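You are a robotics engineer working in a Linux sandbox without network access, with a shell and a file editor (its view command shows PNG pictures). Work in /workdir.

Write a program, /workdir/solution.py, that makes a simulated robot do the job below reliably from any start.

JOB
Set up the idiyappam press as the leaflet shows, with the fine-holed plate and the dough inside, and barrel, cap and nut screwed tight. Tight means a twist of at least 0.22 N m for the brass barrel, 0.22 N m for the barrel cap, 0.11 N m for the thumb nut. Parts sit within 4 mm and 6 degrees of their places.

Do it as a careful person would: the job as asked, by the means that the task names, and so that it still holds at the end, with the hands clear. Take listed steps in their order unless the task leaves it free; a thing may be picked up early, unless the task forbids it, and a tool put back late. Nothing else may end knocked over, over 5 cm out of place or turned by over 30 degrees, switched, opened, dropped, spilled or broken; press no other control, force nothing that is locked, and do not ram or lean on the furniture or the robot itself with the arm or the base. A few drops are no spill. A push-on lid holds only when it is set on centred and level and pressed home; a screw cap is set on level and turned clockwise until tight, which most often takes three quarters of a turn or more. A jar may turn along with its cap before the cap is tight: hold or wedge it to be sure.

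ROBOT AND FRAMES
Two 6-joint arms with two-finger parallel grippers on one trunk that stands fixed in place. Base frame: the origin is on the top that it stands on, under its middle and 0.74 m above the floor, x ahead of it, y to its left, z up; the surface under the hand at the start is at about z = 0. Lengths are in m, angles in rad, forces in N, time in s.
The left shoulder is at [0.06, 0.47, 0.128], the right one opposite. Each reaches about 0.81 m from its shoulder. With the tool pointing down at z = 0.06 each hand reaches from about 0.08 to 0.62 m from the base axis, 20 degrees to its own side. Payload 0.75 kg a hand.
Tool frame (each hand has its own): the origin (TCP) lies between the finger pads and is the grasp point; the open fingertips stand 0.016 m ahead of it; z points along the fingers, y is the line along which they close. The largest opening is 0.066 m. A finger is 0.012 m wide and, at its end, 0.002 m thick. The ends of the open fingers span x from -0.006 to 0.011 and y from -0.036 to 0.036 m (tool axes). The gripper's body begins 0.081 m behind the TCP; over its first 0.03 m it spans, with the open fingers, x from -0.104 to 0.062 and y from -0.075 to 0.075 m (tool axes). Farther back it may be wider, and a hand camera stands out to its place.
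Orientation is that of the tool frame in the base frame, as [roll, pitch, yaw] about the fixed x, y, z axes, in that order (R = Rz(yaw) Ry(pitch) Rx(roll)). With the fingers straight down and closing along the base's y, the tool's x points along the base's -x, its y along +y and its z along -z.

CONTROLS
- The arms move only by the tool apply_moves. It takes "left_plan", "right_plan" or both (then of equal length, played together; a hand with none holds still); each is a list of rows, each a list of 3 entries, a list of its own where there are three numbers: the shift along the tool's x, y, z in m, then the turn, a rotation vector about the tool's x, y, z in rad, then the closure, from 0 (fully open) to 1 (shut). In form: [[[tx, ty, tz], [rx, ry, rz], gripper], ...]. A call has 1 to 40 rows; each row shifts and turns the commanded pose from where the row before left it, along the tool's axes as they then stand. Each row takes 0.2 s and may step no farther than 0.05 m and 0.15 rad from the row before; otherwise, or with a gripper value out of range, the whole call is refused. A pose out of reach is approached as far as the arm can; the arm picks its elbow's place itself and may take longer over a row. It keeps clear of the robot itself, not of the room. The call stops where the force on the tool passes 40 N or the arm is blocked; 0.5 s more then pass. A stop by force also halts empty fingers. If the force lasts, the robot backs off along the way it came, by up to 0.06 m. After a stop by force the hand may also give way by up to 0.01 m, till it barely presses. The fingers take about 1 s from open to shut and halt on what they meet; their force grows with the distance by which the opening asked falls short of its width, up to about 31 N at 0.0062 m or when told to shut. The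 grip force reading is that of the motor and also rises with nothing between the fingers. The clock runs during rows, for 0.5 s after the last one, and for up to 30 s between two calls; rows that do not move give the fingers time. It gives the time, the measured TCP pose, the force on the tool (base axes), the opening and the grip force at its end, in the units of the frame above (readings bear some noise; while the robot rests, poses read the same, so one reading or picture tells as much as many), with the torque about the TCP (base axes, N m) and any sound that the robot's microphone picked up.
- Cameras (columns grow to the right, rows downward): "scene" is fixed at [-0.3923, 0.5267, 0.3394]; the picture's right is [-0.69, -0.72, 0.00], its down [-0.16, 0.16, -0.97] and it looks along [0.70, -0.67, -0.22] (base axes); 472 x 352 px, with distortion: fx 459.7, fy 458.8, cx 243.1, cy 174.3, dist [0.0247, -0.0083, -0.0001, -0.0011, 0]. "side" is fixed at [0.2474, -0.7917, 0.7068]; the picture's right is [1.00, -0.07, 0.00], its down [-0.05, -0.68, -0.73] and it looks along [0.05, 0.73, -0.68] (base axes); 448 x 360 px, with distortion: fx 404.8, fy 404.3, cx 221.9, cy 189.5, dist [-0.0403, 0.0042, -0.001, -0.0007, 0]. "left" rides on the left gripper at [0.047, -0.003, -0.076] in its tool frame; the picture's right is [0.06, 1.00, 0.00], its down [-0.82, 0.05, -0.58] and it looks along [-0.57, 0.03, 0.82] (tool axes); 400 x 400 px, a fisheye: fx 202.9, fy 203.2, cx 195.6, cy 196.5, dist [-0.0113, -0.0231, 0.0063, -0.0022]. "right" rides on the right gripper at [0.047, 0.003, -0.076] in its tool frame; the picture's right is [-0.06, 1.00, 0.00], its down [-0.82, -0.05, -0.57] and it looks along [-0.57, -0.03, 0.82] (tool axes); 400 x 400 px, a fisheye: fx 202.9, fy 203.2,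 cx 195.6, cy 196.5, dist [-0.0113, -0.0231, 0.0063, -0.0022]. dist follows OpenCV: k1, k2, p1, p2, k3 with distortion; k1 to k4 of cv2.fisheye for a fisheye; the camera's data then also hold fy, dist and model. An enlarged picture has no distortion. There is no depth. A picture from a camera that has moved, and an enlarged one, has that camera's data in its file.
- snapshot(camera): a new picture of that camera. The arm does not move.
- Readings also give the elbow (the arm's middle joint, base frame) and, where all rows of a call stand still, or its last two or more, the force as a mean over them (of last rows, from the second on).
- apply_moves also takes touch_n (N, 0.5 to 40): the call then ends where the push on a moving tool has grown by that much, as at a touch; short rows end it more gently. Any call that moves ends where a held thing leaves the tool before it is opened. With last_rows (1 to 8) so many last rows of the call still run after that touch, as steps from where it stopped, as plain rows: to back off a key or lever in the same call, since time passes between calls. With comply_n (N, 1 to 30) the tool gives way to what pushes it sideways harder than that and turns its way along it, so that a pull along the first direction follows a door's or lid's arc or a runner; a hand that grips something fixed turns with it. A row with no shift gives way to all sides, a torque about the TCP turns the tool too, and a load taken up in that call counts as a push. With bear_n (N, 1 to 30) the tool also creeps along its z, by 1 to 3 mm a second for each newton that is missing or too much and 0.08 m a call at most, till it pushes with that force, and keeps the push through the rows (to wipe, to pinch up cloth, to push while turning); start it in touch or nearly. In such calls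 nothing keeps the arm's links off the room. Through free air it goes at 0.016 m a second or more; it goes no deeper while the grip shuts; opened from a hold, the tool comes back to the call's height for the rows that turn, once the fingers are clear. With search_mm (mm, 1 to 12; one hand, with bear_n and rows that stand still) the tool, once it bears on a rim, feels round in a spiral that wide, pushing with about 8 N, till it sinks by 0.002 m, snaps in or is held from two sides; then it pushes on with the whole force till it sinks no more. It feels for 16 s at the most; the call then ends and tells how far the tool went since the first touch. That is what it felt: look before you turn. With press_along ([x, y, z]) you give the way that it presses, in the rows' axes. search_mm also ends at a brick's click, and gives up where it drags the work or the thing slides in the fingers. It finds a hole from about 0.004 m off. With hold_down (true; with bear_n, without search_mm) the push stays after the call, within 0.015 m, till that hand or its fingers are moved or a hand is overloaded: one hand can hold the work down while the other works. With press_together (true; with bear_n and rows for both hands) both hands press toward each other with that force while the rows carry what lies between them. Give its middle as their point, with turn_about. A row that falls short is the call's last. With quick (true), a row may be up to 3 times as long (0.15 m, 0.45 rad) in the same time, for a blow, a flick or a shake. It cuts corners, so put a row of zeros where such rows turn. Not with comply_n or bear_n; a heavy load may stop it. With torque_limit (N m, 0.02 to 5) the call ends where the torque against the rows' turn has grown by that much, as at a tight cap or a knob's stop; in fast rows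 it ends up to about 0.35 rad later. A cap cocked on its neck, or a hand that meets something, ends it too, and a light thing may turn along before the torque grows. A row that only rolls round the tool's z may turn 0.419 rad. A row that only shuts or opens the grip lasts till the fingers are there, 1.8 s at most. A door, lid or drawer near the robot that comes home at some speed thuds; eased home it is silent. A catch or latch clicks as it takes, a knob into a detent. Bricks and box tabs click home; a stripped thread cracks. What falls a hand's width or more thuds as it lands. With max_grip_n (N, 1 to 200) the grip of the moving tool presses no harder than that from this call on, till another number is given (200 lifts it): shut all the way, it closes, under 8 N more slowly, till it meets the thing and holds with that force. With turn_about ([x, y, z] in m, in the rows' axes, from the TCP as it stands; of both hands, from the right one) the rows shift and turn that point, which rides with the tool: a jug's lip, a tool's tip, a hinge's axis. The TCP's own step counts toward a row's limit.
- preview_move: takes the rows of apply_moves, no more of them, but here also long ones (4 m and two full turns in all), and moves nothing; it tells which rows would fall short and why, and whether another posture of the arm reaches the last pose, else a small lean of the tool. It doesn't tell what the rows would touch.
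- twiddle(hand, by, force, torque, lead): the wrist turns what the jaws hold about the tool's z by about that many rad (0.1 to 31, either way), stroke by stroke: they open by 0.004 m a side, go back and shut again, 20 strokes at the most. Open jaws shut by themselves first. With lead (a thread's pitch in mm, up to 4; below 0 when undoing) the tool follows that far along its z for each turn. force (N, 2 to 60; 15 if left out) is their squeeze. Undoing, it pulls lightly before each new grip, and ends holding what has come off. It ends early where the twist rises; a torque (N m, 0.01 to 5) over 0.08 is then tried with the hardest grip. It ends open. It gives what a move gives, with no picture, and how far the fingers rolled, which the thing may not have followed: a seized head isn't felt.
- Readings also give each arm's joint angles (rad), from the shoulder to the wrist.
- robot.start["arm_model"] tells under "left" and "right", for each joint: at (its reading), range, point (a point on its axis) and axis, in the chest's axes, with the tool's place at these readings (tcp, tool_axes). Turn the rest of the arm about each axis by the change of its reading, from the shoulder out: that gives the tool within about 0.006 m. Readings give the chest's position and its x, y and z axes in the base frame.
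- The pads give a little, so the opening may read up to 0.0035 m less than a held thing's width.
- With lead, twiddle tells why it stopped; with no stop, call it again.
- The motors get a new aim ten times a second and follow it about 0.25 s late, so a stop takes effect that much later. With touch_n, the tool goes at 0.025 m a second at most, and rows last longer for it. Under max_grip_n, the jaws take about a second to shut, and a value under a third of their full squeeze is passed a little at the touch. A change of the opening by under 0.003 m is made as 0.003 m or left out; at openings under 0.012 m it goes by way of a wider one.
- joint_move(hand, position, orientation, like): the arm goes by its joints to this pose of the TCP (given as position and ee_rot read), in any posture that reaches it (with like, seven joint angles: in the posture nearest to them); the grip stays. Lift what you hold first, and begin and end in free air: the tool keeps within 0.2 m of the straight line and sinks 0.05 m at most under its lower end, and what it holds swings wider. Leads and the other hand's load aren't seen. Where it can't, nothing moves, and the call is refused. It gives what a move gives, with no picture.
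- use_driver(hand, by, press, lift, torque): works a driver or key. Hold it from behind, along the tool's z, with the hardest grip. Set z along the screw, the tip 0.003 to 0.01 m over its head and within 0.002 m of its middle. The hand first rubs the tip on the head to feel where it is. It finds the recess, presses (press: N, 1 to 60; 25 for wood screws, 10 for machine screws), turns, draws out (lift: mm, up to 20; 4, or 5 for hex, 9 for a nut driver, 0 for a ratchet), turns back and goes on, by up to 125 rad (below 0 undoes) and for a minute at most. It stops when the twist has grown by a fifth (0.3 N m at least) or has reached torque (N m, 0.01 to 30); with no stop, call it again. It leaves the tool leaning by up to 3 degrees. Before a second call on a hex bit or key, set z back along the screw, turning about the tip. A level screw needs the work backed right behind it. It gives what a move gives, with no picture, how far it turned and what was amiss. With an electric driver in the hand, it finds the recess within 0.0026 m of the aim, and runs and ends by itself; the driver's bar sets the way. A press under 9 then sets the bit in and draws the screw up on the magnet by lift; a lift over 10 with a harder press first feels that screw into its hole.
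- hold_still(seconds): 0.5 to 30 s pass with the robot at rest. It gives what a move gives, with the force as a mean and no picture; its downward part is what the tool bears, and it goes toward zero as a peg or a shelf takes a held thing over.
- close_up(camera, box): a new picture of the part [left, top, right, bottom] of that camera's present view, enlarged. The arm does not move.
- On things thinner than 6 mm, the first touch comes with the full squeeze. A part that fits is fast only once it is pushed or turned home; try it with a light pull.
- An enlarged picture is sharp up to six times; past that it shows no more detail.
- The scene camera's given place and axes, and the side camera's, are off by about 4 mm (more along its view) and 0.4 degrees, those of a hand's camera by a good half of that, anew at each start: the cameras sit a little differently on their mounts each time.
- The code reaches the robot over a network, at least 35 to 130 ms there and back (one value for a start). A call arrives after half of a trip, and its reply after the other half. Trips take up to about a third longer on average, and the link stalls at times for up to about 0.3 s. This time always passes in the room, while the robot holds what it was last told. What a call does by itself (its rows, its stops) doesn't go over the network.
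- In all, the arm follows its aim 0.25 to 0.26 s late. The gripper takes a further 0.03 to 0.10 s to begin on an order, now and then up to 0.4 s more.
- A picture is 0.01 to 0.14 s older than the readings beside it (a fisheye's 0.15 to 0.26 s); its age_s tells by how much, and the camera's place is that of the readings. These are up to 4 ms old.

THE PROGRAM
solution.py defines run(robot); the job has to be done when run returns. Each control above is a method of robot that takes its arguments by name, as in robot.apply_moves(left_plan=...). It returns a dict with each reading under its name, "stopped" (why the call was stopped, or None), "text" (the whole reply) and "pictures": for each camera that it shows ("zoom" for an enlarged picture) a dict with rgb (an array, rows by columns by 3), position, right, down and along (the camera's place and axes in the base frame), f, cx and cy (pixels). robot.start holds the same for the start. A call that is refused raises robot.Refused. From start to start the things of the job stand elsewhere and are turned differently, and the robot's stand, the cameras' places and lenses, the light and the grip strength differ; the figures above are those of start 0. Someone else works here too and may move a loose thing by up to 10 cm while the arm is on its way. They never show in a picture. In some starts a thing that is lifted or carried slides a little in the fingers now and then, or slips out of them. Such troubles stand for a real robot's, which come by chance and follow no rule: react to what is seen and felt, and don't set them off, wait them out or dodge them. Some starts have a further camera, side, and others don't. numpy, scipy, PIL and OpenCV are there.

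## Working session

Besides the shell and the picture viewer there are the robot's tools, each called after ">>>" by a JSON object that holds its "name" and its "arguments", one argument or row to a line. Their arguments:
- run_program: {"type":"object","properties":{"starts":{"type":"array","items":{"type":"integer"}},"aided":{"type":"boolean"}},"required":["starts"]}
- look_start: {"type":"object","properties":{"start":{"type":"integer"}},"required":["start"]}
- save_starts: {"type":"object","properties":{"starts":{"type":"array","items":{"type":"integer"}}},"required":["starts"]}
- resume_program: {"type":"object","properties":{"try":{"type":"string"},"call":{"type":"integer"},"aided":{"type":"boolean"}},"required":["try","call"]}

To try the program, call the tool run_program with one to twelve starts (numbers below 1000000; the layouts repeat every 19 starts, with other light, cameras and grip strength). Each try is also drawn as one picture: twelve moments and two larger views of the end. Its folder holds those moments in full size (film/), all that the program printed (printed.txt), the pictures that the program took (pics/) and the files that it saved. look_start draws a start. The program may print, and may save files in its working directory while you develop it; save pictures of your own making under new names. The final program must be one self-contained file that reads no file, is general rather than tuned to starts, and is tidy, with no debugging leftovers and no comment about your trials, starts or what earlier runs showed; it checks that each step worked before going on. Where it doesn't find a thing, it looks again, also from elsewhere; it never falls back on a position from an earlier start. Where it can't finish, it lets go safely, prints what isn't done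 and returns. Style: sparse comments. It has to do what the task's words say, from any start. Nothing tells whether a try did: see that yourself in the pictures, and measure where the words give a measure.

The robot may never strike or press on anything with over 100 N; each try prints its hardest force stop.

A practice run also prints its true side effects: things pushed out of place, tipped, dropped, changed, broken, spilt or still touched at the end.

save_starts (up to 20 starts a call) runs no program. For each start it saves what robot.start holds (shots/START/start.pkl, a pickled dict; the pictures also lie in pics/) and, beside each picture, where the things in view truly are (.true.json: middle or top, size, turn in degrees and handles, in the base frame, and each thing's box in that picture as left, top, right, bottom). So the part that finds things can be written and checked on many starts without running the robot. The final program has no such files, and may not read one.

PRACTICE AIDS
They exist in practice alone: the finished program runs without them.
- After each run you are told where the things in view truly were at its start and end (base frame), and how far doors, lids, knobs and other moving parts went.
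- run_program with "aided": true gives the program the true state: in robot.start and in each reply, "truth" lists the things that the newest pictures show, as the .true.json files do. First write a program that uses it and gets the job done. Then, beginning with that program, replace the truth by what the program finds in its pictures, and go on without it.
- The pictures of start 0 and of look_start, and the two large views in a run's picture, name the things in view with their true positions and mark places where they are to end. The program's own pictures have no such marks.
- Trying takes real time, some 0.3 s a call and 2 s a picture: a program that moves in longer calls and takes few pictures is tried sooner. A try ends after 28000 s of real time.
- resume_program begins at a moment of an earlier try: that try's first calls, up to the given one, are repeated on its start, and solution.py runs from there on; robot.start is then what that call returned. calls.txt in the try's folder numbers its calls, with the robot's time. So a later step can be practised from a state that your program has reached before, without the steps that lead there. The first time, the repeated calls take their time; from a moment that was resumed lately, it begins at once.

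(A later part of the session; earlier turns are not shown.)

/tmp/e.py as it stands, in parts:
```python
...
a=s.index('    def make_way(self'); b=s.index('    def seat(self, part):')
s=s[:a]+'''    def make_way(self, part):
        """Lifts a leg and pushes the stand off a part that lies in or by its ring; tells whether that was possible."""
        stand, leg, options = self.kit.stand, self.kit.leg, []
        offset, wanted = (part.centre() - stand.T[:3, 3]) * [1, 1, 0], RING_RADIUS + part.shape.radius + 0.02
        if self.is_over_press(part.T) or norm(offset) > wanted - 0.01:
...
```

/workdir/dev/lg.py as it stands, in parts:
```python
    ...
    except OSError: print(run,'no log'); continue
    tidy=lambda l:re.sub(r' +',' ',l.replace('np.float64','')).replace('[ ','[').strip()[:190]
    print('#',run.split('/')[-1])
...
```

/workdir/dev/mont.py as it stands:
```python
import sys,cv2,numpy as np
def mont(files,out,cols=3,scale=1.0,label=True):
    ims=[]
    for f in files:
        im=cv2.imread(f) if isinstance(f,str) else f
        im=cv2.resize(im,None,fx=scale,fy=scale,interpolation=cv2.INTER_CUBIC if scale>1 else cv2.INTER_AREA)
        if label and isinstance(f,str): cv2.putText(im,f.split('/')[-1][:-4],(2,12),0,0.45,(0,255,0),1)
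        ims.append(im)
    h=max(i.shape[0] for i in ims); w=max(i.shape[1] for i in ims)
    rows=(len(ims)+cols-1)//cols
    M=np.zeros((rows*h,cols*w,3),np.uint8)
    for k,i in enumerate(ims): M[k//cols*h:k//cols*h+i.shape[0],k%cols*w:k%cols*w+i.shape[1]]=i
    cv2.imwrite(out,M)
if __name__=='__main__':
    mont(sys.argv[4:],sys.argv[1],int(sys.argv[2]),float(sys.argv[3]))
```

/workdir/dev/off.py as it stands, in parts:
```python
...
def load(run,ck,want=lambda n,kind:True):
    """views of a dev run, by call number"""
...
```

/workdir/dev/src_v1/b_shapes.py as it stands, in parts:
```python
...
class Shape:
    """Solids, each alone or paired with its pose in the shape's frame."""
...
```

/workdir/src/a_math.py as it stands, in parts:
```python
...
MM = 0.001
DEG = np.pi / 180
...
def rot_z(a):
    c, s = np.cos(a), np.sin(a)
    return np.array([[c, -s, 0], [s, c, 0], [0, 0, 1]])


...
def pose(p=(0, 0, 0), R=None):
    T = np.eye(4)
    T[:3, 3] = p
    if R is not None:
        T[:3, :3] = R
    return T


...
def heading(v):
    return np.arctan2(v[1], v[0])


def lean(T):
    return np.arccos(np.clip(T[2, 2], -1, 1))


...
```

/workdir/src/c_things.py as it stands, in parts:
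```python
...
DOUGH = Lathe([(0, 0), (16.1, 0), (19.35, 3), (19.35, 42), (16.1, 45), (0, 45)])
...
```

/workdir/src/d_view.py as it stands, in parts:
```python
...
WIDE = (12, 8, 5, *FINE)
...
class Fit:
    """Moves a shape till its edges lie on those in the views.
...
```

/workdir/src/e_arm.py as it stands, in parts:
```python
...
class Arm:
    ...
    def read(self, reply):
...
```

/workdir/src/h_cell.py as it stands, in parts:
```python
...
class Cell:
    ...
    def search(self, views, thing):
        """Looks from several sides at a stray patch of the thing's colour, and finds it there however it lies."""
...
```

>>> {"name": "run_program", "arguments": {
  "starts": [76,77,59,79,99,81,63,83,84,66,86,35],
  "aided": true
}}

```text
start 76: the program ran to its end; ended at 1008 s after 639 calls; force stops 0; side effects: none; picture: runs/080_start76/film.png
truly, at the start (base frame, m): press stand middle [0.288, -0.08, 0.036], turned -119.0 degrees; fine-holed plate middle [0.416, 0.177, 0.026], turned -92.0 degrees; dough roll middle [0.211, 0.283, 0.027], turned -58.0 degrees; brass plunger middle [0.253, -0.29, 0.053], turned 158.0 degrees; cross handle middle [0.437, -0.178, 0.008], turned -89.0 degrees; brass barrel middle [0.24, 0.124, 0.029], turned 37.0 degrees; barrel cap middle [0.287, -0.397, 0.012], turned 59.0 degrees; thumb nut middle [0.536, -0.312, 0.01], turned -102.0 degrees; slotted plate middle [0.413, 0.097, 0.026], turned -62.0 degrees; plate rest middle [0.416, 0.177, 0.011], turned -92.0 degrees; star plate middle [0.418, 0.257, 0.026], turned -92.0 degrees; leaflet middle [0.645, -0.022, 0.133], turned -84.0 degrees; steel saucer middle [0.211, 0.283, 0.006], turned -58.0 degrees
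truly, at the end (base frame, m): press stand middle [0.287, -0.08, 0.036], turned -119.0 degrees; fine-holed plate middle [0.288, -0.08, 0.072], turned -93.0 degrees; dough roll middle [0.289, -0.08, 0.098], turned -10.0 degrees; brass plunger middle [0.287, -0.08, 0.173], turned 152.0 degrees; cross handle middle [0.287, -0.08, 0.207], turned 61.0 degrees; brass barrel middle [0.287, -0.08, 0.1], turned -103.0 degrees; barrel cap middle [0.287, -0.08, 0.14], turned 78.0 degrees; thumb nut middle [0.287, -0.08, 0.224], turned -123.0 degrees; steel saucer middle [0.211, 0.283, 0.006], turned -58.0 degrees; star plate middle [0.418, 0.257, 0.026], turned -92.0 degrees; plate rest middle [0.416, 0.177, 0.011], turned -92.0 degrees; steel canister middle [0.69, 0.52, 0.068], turned -76.0 degrees
Trouble: the left arm was stopped on its way.
left to do: [] calls 639 t 1008 cpu 76

start 77: the program ran to its end; ended at 1272 s after 754 calls; force stops 0; side effects: none; picture: runs/080_start77/film.png
truly, at the start (base frame, m): press stand middle [0.233, 0.105, 0.036], turned -73.0 degrees; fine-holed plate middle [0.404, 0.346, 0.026], turned -96.0 degrees; dough roll middle [0.285, 0.378, 0.027], turned -96.0 degrees; brass plunger middle [0.461, 0.099, 0.053], turned -152.0 degrees; cross handle middle [0.54, -0.328, 0.008], turned 70.0 degrees; brass barrel middle [0.515, 0.313, 0.029], turned 51.0 degrees; barrel cap middle [0.238, -0.411, 0.012], turned -152.0 degrees; thumb nut middle [0.289, -0.076, 0.01], turned 165.0 degrees; slotted plate middle [0.397, 0.266, 0.026], turned -66.0 degrees; leaflet middle [0.625, -0.017, 0.133], turned -95.0 degrees; plate rest middle [0.404, 0.346, 0.011], turned -96.0 degrees; steel saucer middle [0.285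, 0.378, 0.006], turned -96.0 degrees; star plate middle [0.412, 0.425, 0.026], turned -96.0 degrees
truly, at the end (base frame, m): press stand middle [0.233, 0.105, 0.036], turned -73.0 degrees; fine-holed plate middle [0.233, 0.105, 0.072], turned -47.0 degrees; dough roll middle [0.234, 0.106, 0.098], turned -147.0 degrees; brass plunger middle [0.233, 0.106, 0.173], turned -13.0 degrees; cross handle middle [0.233, 0.106, 0.207], turned -13.0 degrees; brass barrel middle [0.233, 0.105, 0.1], turned -134.0 degrees; barrel cap middle [0.233, 0.105, 0.14], turned 52.0 degrees; thumb nut middle [0.233, 0.106, 0.224], turned -14.0 degrees; star plate middle [0.413, 0.425, 0.026], turned -96.0 degrees; steel saucer middle [0.285, 0.378, 0.006], turned -96.0 degrees; plate rest middle [0.405, 0.346, 0.011], turned -96.0 degrees; slotted plate middle [0.397, 0.266, 0.026], turned -66.0 degrees
Trouble: the left arm was stopped on its way.
left to do: [] calls 754 t 1272 cpu 108

start 59: the program ran to its end; ended at 969 s after 625 calls; force stops 0; side effects: none; picture: runs/080_start59/film.png
truly, at the start (base frame, m): press stand middle [0.267, -0.09, 0.036], turned -107.0 degrees; fine-holed plate middle [0.407, 0.162, 0.026], turned -88.0 degrees; dough roll middle [0.197, 0.242, 0.027], turned -80.0 degrees; brass plunger middle [0.287, -0.439, 0.053], turned -50.0 degrees; cross handle middle [0.397, -0.256, 0.008], turned 31.0 degrees; brass barrel middle [0.212, 0.076, 0.029], turned -26.0 degrees; barrel cap middle [0.275, -0.251, 0.012], turned 115.0 degrees; thumb nut middle [0.464, -0.418, 0.01], turned 174.0 degrees; slotted plate middle [0.41, 0.082, 0.026], turned -58.0 degrees; plate rest middle [0.407, 0.162, 0.011], turned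 -88.0 degrees; star plate middle [0.405, 0.242, 0.026], turned -88.0 degrees; steel saucer middle [0.197, 0.242, 0.006], turned -80.0 degrees; leaflet middle [0.607, -0.139, 0.133], turned -91.0 degrees
truly, at the end (base frame, m): press stand middle [0.267, -0.09, 0.036], turned -107.0 degrees; fine-holed plate middle [0.266, -0.09, 0.072], turned -76.0 degrees; dough roll middle [0.269, -0.09, 0.098], turned 45.0 degrees; brass plunger middle [0.267, -0.09, 0.173], turned 44.0 degrees; cross handle middle [0.266, -0.09, 0.207], turned -47.0 degrees; brass barrel middle [0.267, -0.09, 0.1], turned 137.0 degrees; barrel cap middle [0.267, -0.09, 0.14], turned 164.0 degrees; thumb nut middle [0.267, -0.09, 0.224], turned 16.0 degrees; star plate middle [0.405, 0.242, 0.026], turned -88.0 degrees; steel saucer middle [0.197, 0.242, 0.006], turned -80.0 degrees; steel canister middle [0.64, 0.47, 0.068], turned -76.0 degrees; plate rest middle [0.407, 0.162, 0.011], turned -88.0 degrees
left to do: [] calls 625 t 969 cpu 85

start 79: the program ran to its end; ended at 1088 s after 746 calls; force stops 0; side effects: none; picture: runs/080_start79/film.png
truly, at the start (base frame, m): press stand middle [0.181, 0.004, 0.036], turned 160.0 degrees; fine-holed plate middle [0.308, 0.287, 0.026], turned -88.0 degrees; dough roll middle [0.16, 0.316, 0.027], turned -105.0 degrees; brass plunger middle [0.048, -0.143, 0.053], turned 7.0 degrees; cross handle middle [0.183, -0.25, 0.008], turned 179.0 degrees; brass barrel middle [0.361, 0.04, 0.029], turned -74.0 degrees; barrel cap middle [0.454, -0.296, 0.012], turned 75.0 degrees; thumb nut middle [0.128, -0.158, 0.01], turned -92.0 degrees; slotted plate middle [0.31, 0.207, 0.026], turned -58.0 degrees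; leaflet middle [0.563, 0.057, 0.133], turned -90.0 degrees; plate rest middle [0.308, 0.287, 0.011], turned -88.0 degrees; star plate middle [0.305, 0.367, 0.026], turned -88.0 degrees; steel saucer middle [0.16, 0.316, 0.006], turned -105.0 degrees
truly, at the end (base frame, m): press stand middle [0.204, 0.018, 0.036], turned 165.0 degrees; fine-holed plate middle [0.204, 0.017, 0.072], turned 17.0 degrees; dough roll middle [0.204, 0.016, 0.098], turned -37.0 degrees; brass plunger middle [0.203, 0.018, 0.173], turned -109.0 degrees; cross handle middle [0.204, 0.018, 0.207], turned 164.0 degrees; brass barrel middle [0.204, 0.018, 0.1], turned 137.0 degrees; barrel cap middle [0.204, 0.018, 0.14], turned 44.0 degrees; thumb nut middle [0.203, 0.018, 0.224], turned 81.0 degrees; star plate middle [0.305, 0.367, 0.026], turned -88.0 degrees; plate rest middle [0.308, 0.287, 0.011], turned -88.0 degrees; steel saucer middle [0.16, 0.316, 0.006], turned -105.0 degrees; steel canister middle [0.59, 0.62, 0.068], turned -76.0 degrees; slotted plate middle [0.31, 0.207, 0.026], turned -58.0 degrees
left to do: [] calls 746 t 1088 cpu 77

start 99: the program ran to its end; ended at 1092 s after 726 calls; force stops 0; side effects: none; picture: runs/080_start99/film.png
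truly, at the start (base frame, m): press stand middle [0.234, 0.031, 0.036], turned 131.0 degrees; fine-holed plate middle [0.366, 0.3, 0.026], turned -93.0 degrees; dough roll middle [0.247, 0.365, 0.027], turned -91.0 degrees; brass plunger middle [0.121, -0.147, 0.053], turned 55.0 degrees; cross handle middle [0.186, -0.241, 0.008], turned -150.0 degrees; brass barrel middle [0.073, 0.209, 0.04], turned -71.0 degrees; barrel cap middle [0.366, -0.195, 0.012], turned 124.0 degrees; thumb nut middle [0.085, -0.069, 0.01], turned 110.0 degrees; slotted plate middle [0.361, 0.22, 0.026], turned -63.0 degrees; plate rest middle [0.366, 0.3, 0.011], turned -93.0 degrees; leaflet middle [0.546, -0.04, 0.133], turned -94.0 degrees; star plate middle [0.37, 0.38, 0.026], turned -93.0 degrees; steel saucer middle [0.247, 0.365, 0.006], turned -91.0 degrees
truly, at the end (base frame, m): press stand middle [0.235, 0.031, 0.036], turned 131.0 degrees; fine-holed plate middle [0.235, 0.031, 0.072], turned -32.0 degrees; dough roll middle [0.236, 0.03, 0.098], turned -48.0 degrees; brass plunger middle [0.234, 0.031, 0.173], turned -20.0 degrees; cross handle middle [0.235, 0.031, 0.206], turned -111.0 degrees; brass barrel middle [0.235, 0.031, 0.1], turned 146.0 degrees; barrel cap middle [0.235, 0.031, 0.14], turned -96.0 degrees; thumb nut middle [0.234, 0.031, 0.224], turned 4.0 degrees; star plate middle [0.37, 0.38, 0.026], turned -93.0 degrees; steel saucer middle [0.247, 0.365, 0.006], turned -91.0 degrees; plate rest middle [0.366, 0.3, 0.011], turned -93.0 degrees; steel canister middle [0.59, 0.62, 0.068], turned -76.0 degrees; slotted plate middle [0.361, 0.22, 0.026], turned -63.0 degrees
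Trouble: the barrel is not where it was.
left to do: [] calls 726 t 1092 cpu 95

start 81: the program ran to its end; ended at 1179 s after 742 calls; force stops 0; side effects: none; picture: runs/080_start81/film.png
truly, at the start (base frame, m): press stand middle [0.188, 0.008, 0.036], turned 114.0 degrees; fine-holed plate middle [0.35, 0.253, 0.026], turned -92.0 degrees; dough roll middle [0.074, 0.281, 0.027], turned -120.0 degrees; brass plunger middle [0.206, -0.243, 0.053], turned -116.0 degrees; cross handle middle [0.338, -0.206, 0.008], turned 82.0 degrees; brass barrel middle [0.228, 0.213, 0.029], turned 169.0 degrees; barrel cap middle [0.123, -0.201, 0.012], turned -44.0 degrees; thumb nut middle [0.355, -0.056, 0.01], turned 155.0 degrees; slotted plate middle [0.347, 0.173, 0.026], turned -62.0 degrees; leaflet middle [0.523, -0.031, 0.133], turned -96.0 degrees; plate rest middle [0.35, 0.253, 0.011], turned -92.0 degrees; star plate middle [0.353, 0.333, 0.026], turned -92.0 degrees; steel saucer middle [0.074, 0.281, 0.006], turned -120.0 degrees
truly, at the end (base frame, m): press stand middle [0.207, 0.028, 0.036], turned 116.0 degrees; fine-holed plate middle [0.207, 0.028, 0.072], turned -16.0 degrees; dough roll middle [0.209, 0.027, 0.098], turned -92.0 degrees; brass plunger middle [0.207, 0.028, 0.173], turned 116.0 degrees; cross handle middle [0.208, 0.028, 0.207], turned -64.0 degrees; brass barrel middle [0.207, 0.028, 0.1], turned -143.0 degrees; barrel cap middle [0.207, 0.028, 0.14], turned 151.0 degrees; thumb nut middle [0.207, 0.028, 0.224], turned 87.0 degrees; star plate middle [0.353, 0.333, 0.026], turned -92.0 degrees; plate rest middle [0.35, 0.253, 0.011], turned -92.0 degrees; steel canister middle [0.59, 0.62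, 0.068], turned -76.0 degrees; steel saucer middle [0.074, 0.281, 0.006], turned -120.0 degrees; slotted plate middle [0.347, 0.173, 0.026], turned -62.0 degrees
Trouble: the handle is not where it was.
left to do: [] calls 742 t 1179 cpu 91

start 63: the program ran to its end; ended at 1118 s after 705 calls; force stops 0; side effects: none; picture: runs/080_start63/film.png
truly, at the start (base frame, m): press stand middle [0.223, -0.086, 0.036], turned 87.0 degrees; fine-holed plate middle [0.299, 0.144, 0.026], turned -90.0 degrees; dough roll middle [0.075, 0.196, 0.027], turned -117.0 degrees; brass plunger middle [0.138, -0.225, 0.053], turned -68.0 degrees; cross handle middle [0.363, -0.087, 0.008], turned 94.0 degrees; brass barrel middle [0.149, 0.047, 0.029], turned -1.0 degrees; barrel cap middle [0.195, -0.331, 0.012], turned -96.0 degrees; thumb nut middle [0.384, -0.345, 0.01], turned -144.0 degrees; slotted plate middle [0.298, 0.064, 0.026], turned -60.0 degrees; plate rest middle [0.299, 0.144, 0.011], turned -90.0 degrees; star plate middle [0.299, 0.224, 0.026], turned -90.0 degrees; leaflet middle [0.541, -0.122, 0.133], turned -85.0 degrees; steel saucer middle [0.075, 0.196, 0.006], turned -117.0 degrees
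truly, at the end (base frame, m): press stand middle [0.223, -0.086, 0.036], turned 87.0 degrees; fine-holed plate middle [0.224, -0.086, 0.072], turned -45.0 degrees; dough roll middle [0.223, -0.087, 0.098], turned -37.0 degrees; brass plunger middle [0.223, -0.085, 0.173], turned 145.0 degrees; cross handle middle [0.223, -0.086, 0.207], turned -33.0 degrees; brass barrel middle [0.223, -0.086, 0.1], turned -121.0 degrees; barrel cap middle [0.223, -0.086, 0.14], turned -9.0 degrees; thumb nut middle [0.223, -0.085, 0.224], turned -106.0 degrees; steel canister middle [0.59, 0.47, 0.068], turned -76.0 degrees; star plate middle [0.299, 0.224, 0.026], turned -90.0 degrees; plate rest middle [0.299, 0.144, 0.011], turned -90.0 degrees
left to do: [] calls 705 t 1118 cpu 99

start 83: the program ran to its end; ended at 1026 s after 677 calls; force stops 0; side effects: none; picture: runs/080_start83/film.png
truly, at the start (base frame, m): press stand middle [0.16, -0.055, 0.036], turned -97.0 degrees; fine-holed plate middle [0.319, 0.229, 0.026], turned -90.0 degrees; dough roll middle [0.175, 0.282, 0.027], turned -60.0 degrees; brass plunger middle [0.226, -0.235, 0.053], turned -1.0 degrees; cross handle middle [0.315, -0.368, 0.008], turned -18.0 degrees; brass barrel middle [0.166, 0.106, 0.029], turned 108.0 degrees; barrel cap middle [0.12, -0.225, 0.012], turned -154.0 degrees; thumb nut middle [0.301, 0.024, 0.01], turned -8.0 degrees; steel canister middle [0.59, 0.52, 0.068], turned -76.0 degrees; star plate middle [0.32, 0.309, 0.026], turned -90.0 degrees; leaflet middle [0.53, -0.175, 0.133], turned -95.0 degrees; plate rest middle [0.319, 0.229, 0.011], turned -90.0 degrees; steel saucer middle [0.175, 0.282, 0.006], turned -60.0 degrees; slotted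 plate middle [0.319, 0.149, 0.026], turned -60.0 degrees
truly, at the end (base frame, m): press stand middle [0.252, -0.092, 0.036], turned -99.0 degrees; fine-holed plate middle [0.252, -0.092, 0.072], turned 105.0 degrees; dough roll middle [0.254, -0.092, 0.098], turned 62.0 degrees; brass plunger middle [0.253, -0.092, 0.173], turned -100.0 degrees; cross handle middle [0.253, -0.092, 0.207], turned -100.0 degrees; brass barrel middle [0.252, -0.092, 0.1], turned -134.0 degrees; barrel cap middle [0.252, -0.092, 0.14], turned 115.0 degrees; thumb nut middle [0.253, -0.092, 0.224], turned -122.0 degrees; star plate middle [0.32, 0.309, 0.026], turned -90.0 degrees; steel canister middle [0.59, 0.52, 0.068], turned -76.0 degrees; steel saucer middle [0.175, 0.282, 0.006], turned -60.0 degrees; plate rest middle [0.319, 0.229, 0.011], turned -90.0 degrees; slotted plate middle [0.319, 0.149, 0.026], turned -60.0 degrees; leaflet middle [0.53, -0.175, 0.133], turned -95.0 degrees
Trouble: the stand is not where it was.
left to do: [] calls 677 t 1026 cpu 85

start 84: the program ran to its end; ended at 1089 s after 691 calls; force stops 0; side effects: none; picture: runs/080_start84/film.png
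truly, at the start (base frame, m): press stand middle [0.276, 0.011, 0.036], turned -102.0 degrees; fine-holed plate middle [0.406, 0.279, 0.026], turned -93.0 degrees; dough roll middle [0.265, 0.39, 0.027], turned -75.0 degrees; brass plunger middle [0.426, -0.113, 0.053], turned -34.0 degrees; cross handle middle [0.213, -0.331, 0.008], turned -32.0 degrees; brass barrel middle [0.162, 0.207, 0.029], turned 140.0 degrees; barrel cap middle [0.221, -0.139, 0.012], turned -87.0 degrees; thumb nut middle [0.361, -0.241, 0.01], turned 86.0 degrees; slotted plate middle [0.401, 0.2, 0.026], turned -63.0 degrees; plate rest middle [0.406, 0.279, 0.011], turned -93.0 degrees; leaflet middle [0.615, 0.097, 0.133], turned -94.0 degrees; star plate middle [0.41, 0.359, 0.026], turned -93.0 degrees; steel saucer middle [0.265, 0.39, 0.006], turned -75.0 degrees
truly, at the end (base frame, m): press stand middle [0.261, 0.036, 0.036], turned -103.0 degrees; fine-holed plate middle [0.262, 0.036, 0.072], turned -150.0 degrees; dough roll middle [0.263, 0.035, 0.098], turned -29.0 degrees; brass plunger middle [0.261, 0.035, 0.173], turned 138.0 degrees; cross handle middle [0.262, 0.035, 0.207], turned -44.0 degrees; brass barrel middle [0.261, 0.036, 0.1], turned -114.0 degrees; barrel cap middle [0.261, 0.036, 0.14], turned 85.0 degrees; thumb nut middle [0.261, 0.035, 0.224], turned 59.0 degrees; steel saucer middle [0.265, 0.39, 0.006], turned -75.0 degrees; star plate middle [0.41, 0.359, 0.026], turned -93.0 degrees; plate rest middle [0.406, 0.279, 0.011], turned -93.0 degrees; slotted plate middle [0.401, 0.2, 0.026], turned -63.0 degrees
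left to do: [] calls 691 t 1089 cpu 89

start 66: the program ran to its end; ended at 1291 s after 812 calls; force stops 0; side effects: none; picture: runs/080_start66/film.png
truly, at the start (base frame, m): press stand middle [0.162, 0.047, 0.036], turned -76.0 degrees; fine-holed plate middle [0.409, 0.255, 0.026], turned -84.0 degrees; dough roll middle [0.287, 0.21, 0.027], turned -91.0 degrees; brass plunger middle [0.459, -0.371, 0.053], turned -97.0 degrees; cross handle middle [0.295, -0.099, 0.008], turned 2.0 degrees; brass barrel middle [0.341, -0.018, 0.029], turned -50.0 degrees; barrel cap middle [0.203, -0.221, 0.012], turned 19.0 degrees; thumb nut middle [0.349, -0.409, 0.01], turned -14.0 degrees; slotted plate middle [0.418, 0.176, 0.026], turned -54.0 degrees; steel saucer middle [0.287, 0.21, 0.006], turned -91.0 degrees; plate rest middle [0.409, 0.255, 0.011], turned -84.0 degrees; star plate middle [0.4, 0.335, 0.026], turned -84.0 degrees; leaflet middle [0.596, -0.093, 0.133], turned -87.0 degrees
truly, at the end (base frame, m): press stand middle [0.187, 0.064, 0.036], turned -75.0 degrees; dough roll middle [0.188, 0.064, 0.098], turned -38.0 degrees; brass plunger middle [0.187, 0.065, 0.173], turned -76.0 degrees; cross handle middle [0.187, 0.065, 0.207], turned 105.0 degrees; brass barrel middle [0.187, 0.064, 0.1], turned 135.0 degrees; barrel cap middle [0.187, 0.064, 0.14], turned -32.0 degrees; thumb nut middle [0.187, 0.065, 0.224], turned -122.0 degrees; star plate middle [0.4, 0.335, 0.026], turned -84.0 degrees; plate rest middle [0.409, 0.255, 0.011], turned -84.0 degrees; steel saucer middle [0.287, 0.21, 0.006], turned -91.0 degrees; steel canister middle [0.64, 0.57, 0.068], turned -76.0 degrees; slotted plate middle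 [0.418, 0.176, 0.026], turned -54.0 degrees
Trouble: the left arm was stopped on its way.
Trouble: the left arm was stopped on its way.
Trouble: the right arm was stopped on its way.
left to do: [] calls 812 t 1290 cpu 116

start 86: the program ran to its end; ended at 791 s after 392 calls; force stops 0; side effects: none; picture: runs/080_start86/film.png
truly, at the start (base frame, m): press stand middle [0.229, -0.105, 0.036], turned -178.0 degrees; fine-holed plate middle [0.279, 0.178, 0.026], turned -90.0 degrees; dough roll middle [0.059, 0.225, 0.027], turned -61.0 degrees; brass plunger middle [0.035, -0.298, 0.053], turned 178.0 degrees; cross handle middle [0.217, -0.359, 0.008], turned -175.0 degrees; brass barrel middle [0.11, 0.077, 0.029], turned -167.0 degrees; barrel cap middle [0.074, -0.127, 0.012], turned 30.0 degrees; thumb nut middle [0.262, -0.271, 0.01], turned 148.0 degrees; steel canister middle [0.54, 0.52, 0.068], turned -76.0 degrees; star plate middle [0.279, 0.258, 0.026], turned -90.0 degrees; plate rest middle [0.279, 0.178, 0.011], turned -90.0 degrees; slotted plate middle [0.278, 0.098, 0.026], turned -60.0 degrees
truly, at the end (base frame, m): press stand middle [0.229, -0.105, 0.036], turned -178.0 degrees; fine-holed plate middle [0.228, -0.105, 0.072], turned -42.0 degrees; dough roll middle [0.058, 0.057, 0.019], turned -71.0 degrees; brass plunger middle [0.035, -0.298, 0.053], turned 178.0 degrees; cross handle middle [0.217, -0.359, 0.008], turned -175.0 degrees; brass barrel middle [0.229, -0.105, 0.1], turned -108.0 degrees; barrel cap middle [0.074, -0.127, 0.012], turned 30.0 degrees; thumb nut middle [0.262, -0.271, 0.01], turned 148.0 degrees; steel canister middle [0.54, 0.52, 0.068], turned -76.0 degrees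; star plate middle [0.279, 0.258, 0.026], turned -90.0 degrees; plate rest middle [0.279, 0.178, 0.011], turned -90.0 degrees; steel saucer middle [0.059, 0.225, 0.006], turned -61.0 degrees
Trouble: the dough is not seen between the fingers.
Trouble: the dough is not where it was.
Trouble: the dough is not where it was.
Trouble: the dough is not where it was.
Trouble: the dough is not where it was.
left to do: ['dough', 'plunger', 'cap', 'handle', 'nut'] calls 392 t 791 cpu 87

start 35: the program ran to its end; ended at 786 s after 316 calls; force stops 0; side effects: none; picture: runs/080_start35/film.png
truly, at the start (base frame, m): press stand middle [0.326, -0.054, 0.036], turned 3.0 degrees; fine-holed plate middle [0.446, 0.208, 0.026], turned -81.0 degrees; dough roll middle [0.246, 0.287, 0.027], turned -100.0 degrees; brass plunger middle [0.393, -0.31, 0.053], turned 36.0 degrees; cross handle middle [0.118, -0.108, 0.008], turned -78.0 degrees; brass barrel middle [0.25, 0.134, 0.029], turned 35.0 degrees; barrel cap middle [0.253, -0.395, 0.012], turned 25.0 degrees; thumb nut middle [0.403, -0.181, 0.01], turned -147.0 degrees; slotted plate middle [0.459, 0.129, 0.026], turned -51.0 degrees; plate rest middle [0.446, 0.208, 0.011], turned -81.0 degrees; star plate middle [0.433, 0.287, 0.026], turned -81.0 degrees; steel saucer middle [0.246, 0.287, 0.006], turned -100.0 degrees; leaflet middle [0.612, -0.13, 0.133], turned -90.0 degrees
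truly, at the end (base frame, m): press stand middle [0.319, -0.068, 0.036], turned 4.0 degrees; fine-holed plate middle [0.313, -0.069, 0.074], turned 171.0 degrees; dough roll middle [0.246, 0.287, 0.027], turned -100.0 degrees; brass plunger middle [0.393, -0.31, 0.053], turned 36.0 degrees; cross handle middle [0.118, -0.108, 0.008], turned -78.0 degrees; brass barrel middle [0.25, 0.134, 0.029], turned 35.0 degrees; barrel cap middle [0.253, -0.395, 0.012], turned 25.0 degrees; thumb nut middle [0.403, -0.181, 0.01], turned -147.0 degrees; steel saucer middle [0.246, 0.287, 0.006], turned -100.0 degrees; star plate middle [0.433, 0.287, 0.026], turned -81.0 degrees; plate rest middle [0.446, 0.208, 0.011], turned -81.0 degrees; steel canister middle [0.69, 0.52, 0.068], turned -76.0 degrees
Trouble: the left arm was stopped on its way.
Trouble: the fine-holed plate is not to be seen.
Trouble: the fine-holed plate is not to be seen.
Trouble: the fine-holed plate is not to be seen.
Trouble: the fine-holed plate is not to be seen.
left to do: ['fine-holed plate', 'barrel', 'dough', 'plunger', 'cap', 'handle', 'nut'] calls 316 t 786 cpu 89
```

```bash
cd /workdir; python3 dev/lg.py 080_start35 60 200 | cut -c1-230; ls runs/080_start35/ | grep -v "^v" | tr '\n' ' '
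```

```text
# 080_start35
61 130 fit spare p q0.74 d [1. 0.8 0.8 0. -0. -0. ] at [443. 212.1 22.8] L0.0
61 130 hole_count . [443 212 23]L0
61 130 -> hole_count 61
61 130 -> take_stock stand [1 2 1] fine-ho [-3 4 1] barrel [-2 1 0] dough [-4 2 0] plunger [2 3 0] cap [4 2 0] handle [1 1 0] nut [2 3 -1] leaflet [2 7 -1] plate r [-4 4 -5] saucer [-4 2 -1]
61 130 == mount fine-holed plate: ck_61
61 130 mount fine-ho
61 130 place_stand
61 130 slide_stand right [0 0 78]L180 [-0.01 -0.02 0. ] stand stand
65 141 fit stand q0.75 d [-0.2 0.3 0.3 0.2 0.2 -0.1] at [326.4 -51.3 0.3] L0.2 err [0.6 2.6 0.8]
67 143 fit stand q0.76 d [-0. -0.1 0.1 -0. 0.1 0. ] at [326.3 -51.4 0.4] L0.3 err [0.5 2.5 0.9]
69 144 fit stand q0.78 d [-0. -0.4 -0.3 -0. 0.1 -0.2] at [326.3 -51.8 0.2] L0.3 err [0.6 2.2 0.7]
70 145 close_on right stand
71 147 -> close_on w54.8
82 157 fit stand q0.75 d [0.5 0.1 0.3 0. 0.1 0.8] at [319.1 -65.2 0.3] L0.1 err [0.3 2.8 0.8]
82 157 hop fine-ho left tilt 15 None
82 157 pick left fine-ho [0 1 20]L165
86 165 fit fine-ho q0.80 d [-0.6 -0.1 -0.3 0. 0.1 0. ] at [442.4 212.1 22.5] L0.1 err [-3.6 4.1 0.5]
88 167 fit fine-ho q0.81 d [0.3 -0.1 0.2 0.1 -0.1 -0.1] at [442.7 212. 22.7] L0.1 err [-3.3 4. 0.7]
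90 169 fit fine-ho q0.79 d [-0.1 -0.2 -0. 0. -0. -0. ] at [442.5 211.8 22.7] L0.1 err [-3.5 3.8 0.7]
93 171 close_on left fine-ho
94 173 -> close_on w44.8
96 174 fit fine-ho q0.82 d [-0.2 -0. 0.2 -0.1 -0. 0.2] at [440.2 211. 59.7] L0.4 err [-3.7 4. 0.7]
96 174 put_on left fine-ho
98 180 fit fine-ho q0.83 d [-0. 0. -0.1 0. 0.1 0.1] at [294.4 -84.8 130.6] L0.5 err [0.5 2.1 0.6]
99 180 fit stand q0.72 d [-0.4 0.2 0. 0. 0. 0. ] at [318.8 -65. 0. ] L0.0 err [-0.2 3. 0.5]
100 183 !! stopped in row 7 (left hand): the held thing left the tool; the commanded pose is now the measured one
100 183 x the left arm was stopped on its way
100 183 x the left arm was stopped on its way
100 183 == recover: ck_100
100 183 recover fine-ho
100 183 free_hands
107 190 take_stock fine-ho
125 227 find_press (.,.,.,.)
125 227 -> find_press True
149 306 find_press (.,.,.,.)
149 306 -> find_press True
149 306 search (.,.,.,.) fine-ho
149 306 -> search fine-ho NONE None true [0.313, -0.069, 0.074] yaw 171.0 tilt 13
152 325 fit spare p q0.70 d [0.5 0.5 0.6 0.1 -0.1 0. ] at [456.8 133.6 22.6] L0.1
152 325 hole_count . [457 134 23]L0
152 325 -> hole_count 0
154 328 fit spare p q0.70 d [0.3 0.2 1. 0. -0. -0. ] at [428.5 290.9 23. ] L0.0
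154 328 hole_count . [428 291 23]L0
154 328 -> hole_count 0
154 328 -> take_stock stand [0 3 1] fine-ho NONE barrel [-3 2 0] dough [-4 2 0] plunger [2 4 -1] cap [4 2 0] handle [0 1 0] nut [3 3 -1] leaflet [2 7 -1] plate r [-4 4 -5] saucer [-5 2 -1] s
154 328 find_on_press fine-ho
156 335 look_round right fine-ho [0. 0.01 0.02]
157 335 -> look_round False
157 335 == mount fine-holed plate: ck_157
157 335 mount fine-ho
157 335 x the fine-holed plate is not to be seen
157 335 == recover: ck_157
157 335 recover fine-ho
157 335 free_hands
159 337 take_stock fine-ho
177 374 find_press (.,.,.,.)
177 374 -> find_press True
calls.txt ck_0.pkl ck_100.pkl ck_157.pkl ck_209.pkl ck_261.pkl ck_313.pkl ck_61.pkl film film.png log.pkl log.txt pics printed.txt solution.py 
```

```bash
cd /workdir; grep -n "== mount dough" runs/080_start86/log.txt | head -1; python3 dev/lg.py 080_start86 205 300 | cut -c1-200; cat /tmp/r1.txt | sort -n | grep -c STUCK; wc -l /tmp/r1.txt; grep STUCK /tmp/r1.txt
```

```text
123: 233  421  == mount dough: ck_233
# 080_start86
207 396 -> stroke (5.1625,False) true [0.229, -0.105, 0.1] yaw -95.0 tilt 0 z129.2
207 396 stroke right barrel 5.2000 0.3080
210 400 fit barrel q0.80 d [0.5 0.2 0. -0. -0. 0. ] at [229.9 -105.8 60.5] L0.0 err [0.8 -0.9 0.5]
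215 404 close_on right barrel
216 406 -> close_on w48.1
217 407 !! stopped in row 5 (right hand): the torque grew by the amount asked; the commanded pose is now the measured one
219 409 -> stroke (0.2846,True) true [0.229, -0.105, 0.1] yaw -107.0 tilt 0 z131.4
219 409 stroke right barrel 5.2000 0.3080
222 411 fit barrel q0.79 d [-0.3 -0.2 0.2 0. 0. 0. ] at [229.6 -106. 60.6] L0.0 err [0.5 -1.1 0.6]
226 414 close_on right barrel
227 416 -> close_on w48.5
228 417 !! stopped in row 4 (right hand): the torque grew by the amount asked; the commanded pose is now the measured one
230 419 -> stroke (0.0989,True) true [0.229, -0.105, 0.1] yaw -108.0 tilt 0 z131.8
231 421 -> screw True
231 421 is_seated right barrel 0
232 421 fit stand q0.77 d [0.5 0.3 0.2 0. 0. 0.2] at [229.5 -106. 0.2] L0.0 err [0.6 -0.9 0.7]
233 421 fit barrel q0.78 d [0.1 -0.1 0.1 0. 0.1 0. ] at [229.6 -106.1 60.3] L0.1 err [0.5 -1.2 0.3]
233 421 -> is_seated True
233 421 -> tighten true [0.229, -0.105, 0.1] yaw -108.0 tilt 0
233 421 -> mount true [0.229, -0.105, 0.1] yaw -108.0 tilt 0
233 421 == mount dough: ck_233
233 421 mount dough
233 421 place_stand
233 421 hop dough left tilt 30 None
233 421 pick left dough [2 0 46]L150
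238 438 fit dough q0.79 d [-0.3 0.2 -0.4 0.1 -0.2 -0. ] at [59.5 224.3 4.1] L0.2 err [0.7 -0.7 -0.4]
240 440 fit dough q0.79 d [0.1 0.1 -0. 0. -0. 0. ] at [59.5 224.4 4.1] L0.3 err [0.7 -0.6 -0.4]
242 441 fit dough q0.81 d [0.4 -0.2 0.1 -0.1 0. -0.1] at [59.9 224.2 4.2] L0.2 err [1.1 -0.8 -0.3]
242 441 close_on left dough
243 445 -> close_on w31.7
245 446 fit dough q0.42 d [1.8 0.5 -7.2 2.1 -6.5 2.2] at [61.2 226.2 35.8] L7.2 err [0.3 -0.7 1.1]
245 446 put_on left dough
247 452 fit dough q0.34 d [0.2 -0. -4. 1.2 -0.6 -0.4] at [200.4 -109. 190.6] L1.4 err [0.3 -1.8 4.1]
248 452 fit stand q0.70 d [-0.5 0.6 -0.2 -0. 0. -0.5] at [229.1 -105.3 -0.2] L0.0 err [0.1 -0.3 0.3]
249 452 fit barrel q0.70 d [0.2 -0.1 -0.1 0.1 -0. 0. ] at [229.3 -105.4 59.8] L0.1 err [0.2 -0.5 -0.2]
251 455 fit dough q0.32 d [0.1 -0.6 -2.3 -1.1 -0. -0.2] at [227.9 -106.7 164.5] L1.1 err [0.9 -0.5 6. ]
251 455 x the dough is not seen between the fingers
251 455 x the dough is not seen between the fingers
251 455 == recover: ck_251
251 455 recover dough
251 455 free_hands
251 455 set_aside left
252 456 put_down left [60 224 4]L0 [2 0 45]L150
254 461 fit dough q0.31 d [-0.5 -0.2 -3.1 -0.1 0.3 -0.1] at [58.4 223.2 42.8] L0.3 err [0.2 -0.8 5.3]
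254 461 x the left arm cannot go straight to its place
254 461 put_down left [120 0 0]L0 [2 0 45]L150
256 465 fit dough q0.33 d [-0.1 -0.2 -1.5 -0.4 1.8 -0.3] at [118.7 -2.9 38. ] L1.7 err [1.1 -0.8 6.5]
256 465 x the left arm cannot go straight to its place
256 465 put_down left [160 20 0]L0 [2 0 45]L150
258 467 fit dough q0.31 d [-0.5 -0.2 -2.9 -0.1 0.5 -0.1] at [163.3 20.6 36. ] L0.5 err [0.2 -0.5 5.5]
258 467 x the left arm cannot go straight to its place
258 467 put_down left [110 50 0]L0 [2 0 45]L150
259 470 !! stopped in row 11 (left hand): the held thing left the tool; the commanded pose is now the measured one
259 470 x the left arm was stopped on its way
266 477 take_stock dough
284 517 find_press (.,.,.,.)
284 517 -> find_press True
284 517 search (.,.,.,.) dough
293 545 spot [0.08 0.23 0.01] views 4
293 545 == viewed from 284: ck_293
293 545 fit dough q0.18 d [4.7 -5.4 -23.9 11.4 2.6 -5.2] at [70.4 224.1 -5.9] L92.9 err [16.3 145. -26.1]
293 545 fit dough q0.19 d [9.7 5.1 5.5 -1. 0.1 1.9] at [90.1 228.8 39.7] L106.0 err [21.8 190.9 14.7]
293 545 fit dough q0.20 d [-4.3 -2.1 -2.7 -1.8 5. -1.9] at [61.7 192.9 -0.7] L43.3 err [15.3 145.9 -3.2]
293 545 -> search dough [7 1 8] [65 58 5]L0 true [0.058, 0.057, 0.019] yaw -71.0 tilt 90
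293 545 -> take_stock stand [2 -1 0] fine-ho [2 0 0] barrel [2 -1 0] dough [7 1 8] plunger [2 -1 -1] cap [3 0 0] handle [2 0 0] nut [2 -1 -1] leaflet [2 2 -1] plate r [1 0 -5] saucer [6 -167
293 545 == mount dough: ck_293
293 545 mount dough
293 545 place_stand
293 545 hop dough left tilt 30 None
293 545 pick left dough [7 3 43]L150
296 555 fit dough q0.18 d [0.7 4.7 1.1 -0.1 -0. 0. ] at [65.7 62.3 5.6] L0.1 err [8. 5.3 9.1]
296 555 x the dough is not where it was
296 555 x the dough is not where it was
296 555 == recover: ck_296
296 555 recover dough
296 555 free_hands
298 557 take_stock dough
14
50 /tmp/r1.txt
9 fine-h rest 0 r15 way False 0 rakes 0 STUCK cpu 7
8 fine-h rest 0 r4 way True 129 there is no place for the stand within reach STUCK cpu 11
11 fine-h rest 0 r7 way False 0 rakes 0 STUCK cpu 8
11 fine-h rest 0 r21 way False 0 rakes 0 STUCK cpu 8
9 fine-h rest 0 r31 way False 0 rakes 0 STUCK cpu 7
15 fine-h rest 0 r1 way False 0 rakes 0 STUCK cpu 8
11 fine-h rest 0 r27 way False 0 rakes 0 STUCK cpu 8
8 fine-h rest 0 r5 way True 124 there is no place for the stand within reach STUCK cpu 10
11 fine-h rest 0 r17 way False 0 rakes 0 STUCK cpu 7
6 fine-h rest 0 r24 way False 0 rakes 0 STUCK cpu 5
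12 fine-h rest 0 r30 way False 0 rakes 0 STUCK cpu 7
3 fine-h rest 0 r31 way False 0 rakes 0 STUCK cpu 8
15 fine-h rest 0 r31 way True 118 there is no place for the stand within reach STUCK cpu 8
7 fine-h rest 0 r22 way False 0 rakes 0 STUCK cpu 9
```

```bash
cd /workdir; grep -h -A1 "close_on .* dough" runs/0[67]*/log.txt runs/080*/log.txt | grep -o "w[0-9.]*" | sort | tr '\n' ' '; echo; python3 - <<'E'
exec(open('/workdir/dev/off.py').read())
V,K,A,log=load('080_start35','080_start35/ck_157.pkl',lambda c,n:c==157)
cv2.imwrite('/tmp/a.png',V[157].rgb[:,:,::-1])
E
python3 dev/mont.py /tmp/m.png 3 1 /tmp/a.png runs/080_start86/v0242.jpg runs/080_start86/v0245.jpg runs/080_start86/v0251.jpg runs/080_start86/v0296.jpg runs/080_start76/$(grep -m1 -A3 "close_on .* dough" runs/080_start76/log.txt | grep fit | awk '{printf "v%04d.jpg",$1}')
```

```text
w30.8 w31.1 w31.3 w31.4 w31.6 w31.6 w31.6 w31.7 w31.7 w31.8 w32.0 w32.0 w32.2 w32.2 w32.3 w32.6 w32.7 w32.9 w33.0 w33.0 w33.2 w33.2 w33.3 w33.3 w33.6 w33.6 w33.7 w33.9 w34.0 w34.0 w34.1 w34.3 w34.3 w34.6 w34.7 w34.7 w34.8 w34.8 
```

View /tmp/m.png

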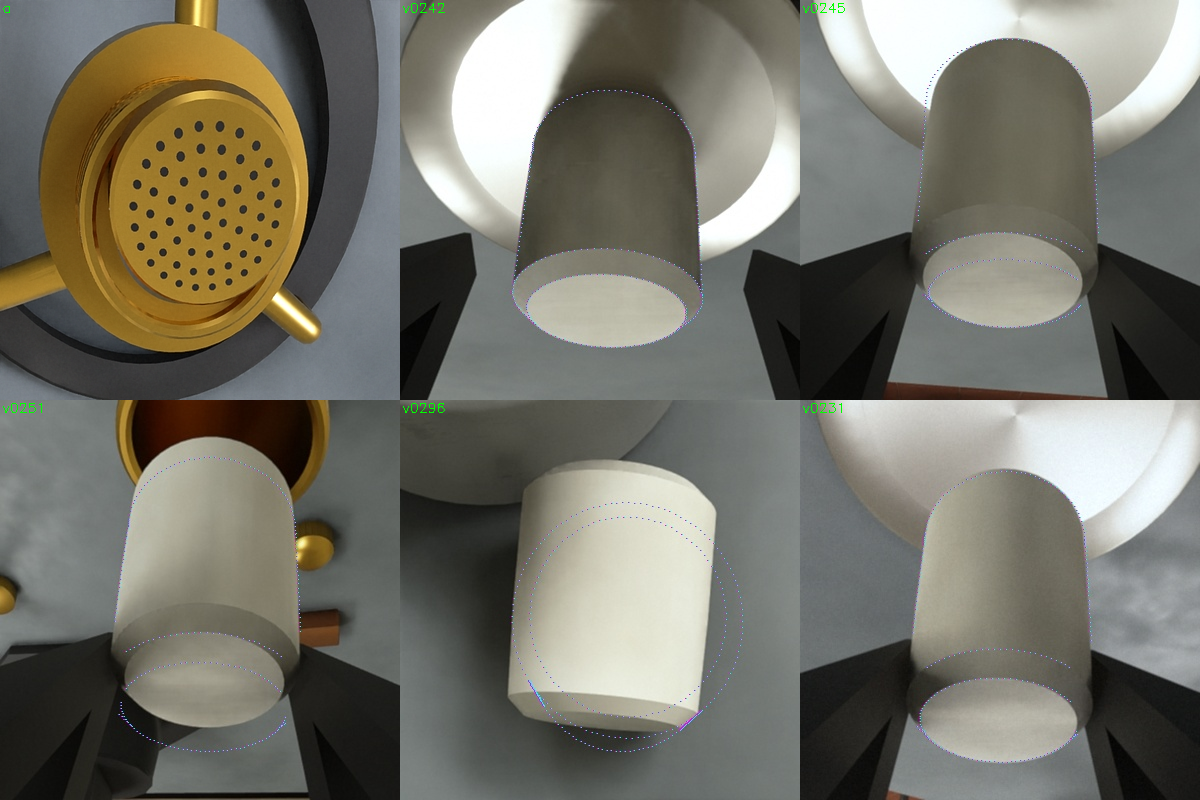

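```bash
cd /workdir; cat > /tmp/dg.py <<'E'
exec(open('/workdir/dev/off.py').read())
import re
for run in ['080_start86','080_start76','080_start59','080_start99','076_start64','076_start21','080_start84','080_start63']:
    txt=open(f'/workdir/runs/{run}/log.txt').read()
    ck=re.search(r'== mount dough: (ck_\d+)',txt).group(1)
    m=re.search(r'close_on (\w+) dough\n.*w([\d.]+)\n *(\d+) +\d+ +fit dough q([\d.]+).* at \[(.*?)\]',txt); n=int(m.group(3))
    V,K,A,log=load(run,f'{run}/{ck}.pkl',lambda c,k:c==n); v=V[n]
    T0=pose(np.array(m.group(5).split(),float)*MM,rot_z(heading(v.tool[:3,1])-np.pi/2)); res=[]
    for sx in (1,1.03,1.06,1.09,1.12,1.16):
      for sz in (1,1.04,1.08,1.12):
        for dy in (0,1,2):
            sh=Shape((DOUGH,np.diag([sx,(v.width+dy*MM)/0.0387,sz,1])))
            f=Fit([v],sh,T0,[0.003,0.001,0.003,0.015,0.1,0.05],blurs=WIDE[1:],axes=v.tool[:3,:3]); res.append((round(f.quality,2),sx,sz,dy,round(lean(f.T)/DEG)))
    print(run,f'w{v.width*1e3:.1f} q{m.group(4)}',*sorted(res)[::-1][:4],flush=True)
E
python3 /tmp/dg.py | sed 's/np.float64//g'; sed -n 1,75p src/b_shapes.py
```

```text
080_start86 w34.0 q0.42 ((0.79), 1, 1, 1, 1) ((0.78), 1.03, 1.04, 2, 1) ((0.77), 1.09, 1, 2, 1) ((0.77), 1.06, 1, 2, 0)
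080_start76 w33.2 q0.68 ((0.76), 1.06, 1.04, 2, 0) ((0.76), 1.06, 1, 1, 1) ((0.76), 1, 1.04, 1, 1) ((0.75), 1.12, 1, 2, 1)
080_start59 w32.2 q0.77 ((0.77), 1.03, 1.08, 2, 0) ((0.77), 1.03, 1.04, 2, 0) ((0.77), 1.03, 1, 2, 0) ((0.77), 1, 1.08, 1, 0)
080_start99 w32.3 q0.80 ((0.8), 1.03, 1.04, 2, 0) ((0.8), 1, 1.04, 1, 0) ((0.8), 1, 1, 1, 0) ((0.79), 1.03, 1.08, 2, 0)
076_start64 w35.3 q0.49 ((0.51), 1.03, 1, 0, 0) ((0.5), 1.09, 1, 0, 0) ((0.5), 1.03, 1.04, 0, 0) ((0.49), 1, 1.04, 0, 0)
076_start21 w33.6 q0.81 ((0.81), 1.03, 1.08, 2, 0) ((0.81), 1.03, 1.04, 2, 0) ((0.81), 1.03, 1, 2, 0) ((0.81), 1, 1.08, 1, 1)
080_start84 w34.7 q0.76 ((0.77), 1.03, 1.04, 2, 1) ((0.77), 1, 1.04, 1, 1) ((0.76), 1.06, 1, 2, 0) ((0.76), 1.03, 1.08, 2, 1)
080_start63 w34.6 q0.78 ((0.79), 1.03, 1.04, 2, 1) ((0.79), 1.03, 1, 2, 0) ((0.78), 1, 1.08, 1, 1) ((0.78), 1, 1.04, 1, 1)


# ---------------------------------------------------------------- shapes

def segment(a, b, normal, step):
    n = max(2, int(norm(b - a) / step))
    t = (np.arange(n)[:, None] + 0.5) / n
    return a + t * (b - a), np.tile(unit(b - a), (n, 1)), np.tile(normal, (n, 1)), np.ones(n)


def circle(radius, step):
    a = around(max(8, int(2 * np.pi * radius / step)))
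    return np.c_[np.cos(a), np.sin(a), 0 * a]


class Lathe:
    """A body of revolution: a closed, anticlockwise outline of (r, z); a third entry weights a faint edge."""

    def __init__(self, outline):
        self.P = np.array([p[:2] for p in outline], float) * MM
        self.weight = np.array([p[2] if len(p) > 2 else 1.0 for p in outline]) * (self.P[:, 0] > 0)
        self.D = np.roll(self.P, -1, 0) - self.P
        self.N = unit(self.D[:, ::-1] * [1, -1])

    def surface(self, step):
        rings = [p + t * d for p, d in zip(self.P, self.D) for t in np.arange(0, 1, step / norm(d))]
        return np.concatenate([r * circle(r, step) + z * UP for r, z in rings if r > 0])

    def edges(self, eye, step):
        out = []
        corner = unit(self.N + np.roll(self.N, 1, 0))
        for (r, z), (nr, nz), w in zip(self.P, corner, self.weight):
            if w > 0:
                e = circle(r, step)
                out.append((r * e + z * UP, np.cross(UP, e), nr * e + nz * UP, np.full(len(e), w)))
        for (r, z), (dr, dz), (nr, nz) in zip(self.P, self.D, self.N):
            k = (r * nr - nz * (eye[2] - z)) / (nr * np.hypot(eye[0], eye[1]) + 1e-12)
            if nr > 0.2 and abs(k) < 1 and abs(dz) > 2 * MM:
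                for a in heading(eye) + np.arccos(k) * np.array([-1, 1]):
                    e = np.array([np.cos(a), np.sin(a), 0])
                    out.append(segment(r * e + z * UP, (r + dr) * e + (z + dz) * UP, nr * e + nz * UP, step))
        return out

    def hit(self, O, V):
        """How far along each ray O + t V it first meets the surface."""
        first = np.full(len(O), np.inf)
        a0, b0, c0 = (V[:, :2] ** 2).sum(1), (O[:, :2] * V[:, :2]).sum(1), (O[:, :2] ** 2).sum(1)
        for (r, z), (dr, dz) in zip(self.P, self.D):
            if abs(dz) < 1e-7:
                t = (z - O[:, 2]) / (V[:, 2] + 1e-15)
                rr = c0 + t * (2 * b0 + t * a0)
                ok = (t > 0) & (rr >= min(r, r + dr) ** 2) & (rr <= max(r, r + dr) ** 2)
                first = np.where(ok, np.minimum(first, t), first)
            elif r > 0 or dr > 0:
                u, v = r + dr / dz * (O[:, 2] - z), dr / dz * V[:, 2]
                a, b, c = a0 - v * v + 1e-15, b0 - u * v, c0 - u * u
                disc = b * b - a * c
                for t in (-b + np.sqrt(np.maximum(disc, 0)) * np.array([[-1], [1]])) / a:
                    s = (O[:, 2] + t * V[:, 2] - z) / dz
                    first = np.where((disc > 0) & (t > 0) & (s >= 0) & (s <= 1), np.minimum(first, t), first)
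        return first


class Block:
    """A box between two corners, with an optional square hole along z."""

    def __init__(self, low, high, hole=0.0):
        self.low, self.high, self.hole = np.array(low) * MM, np.array(high) * MM, hole * MM

    def surface(self, step):
        ticks = [np.linspace(a, b, int((b - a) / step) + 2) for a, b in zip(self.low, self.high)]
        return np.stack(np.meshgrid(*ticks), -1).reshape(-1, 3)

    def edges(self, eye, step):
        out = []
```

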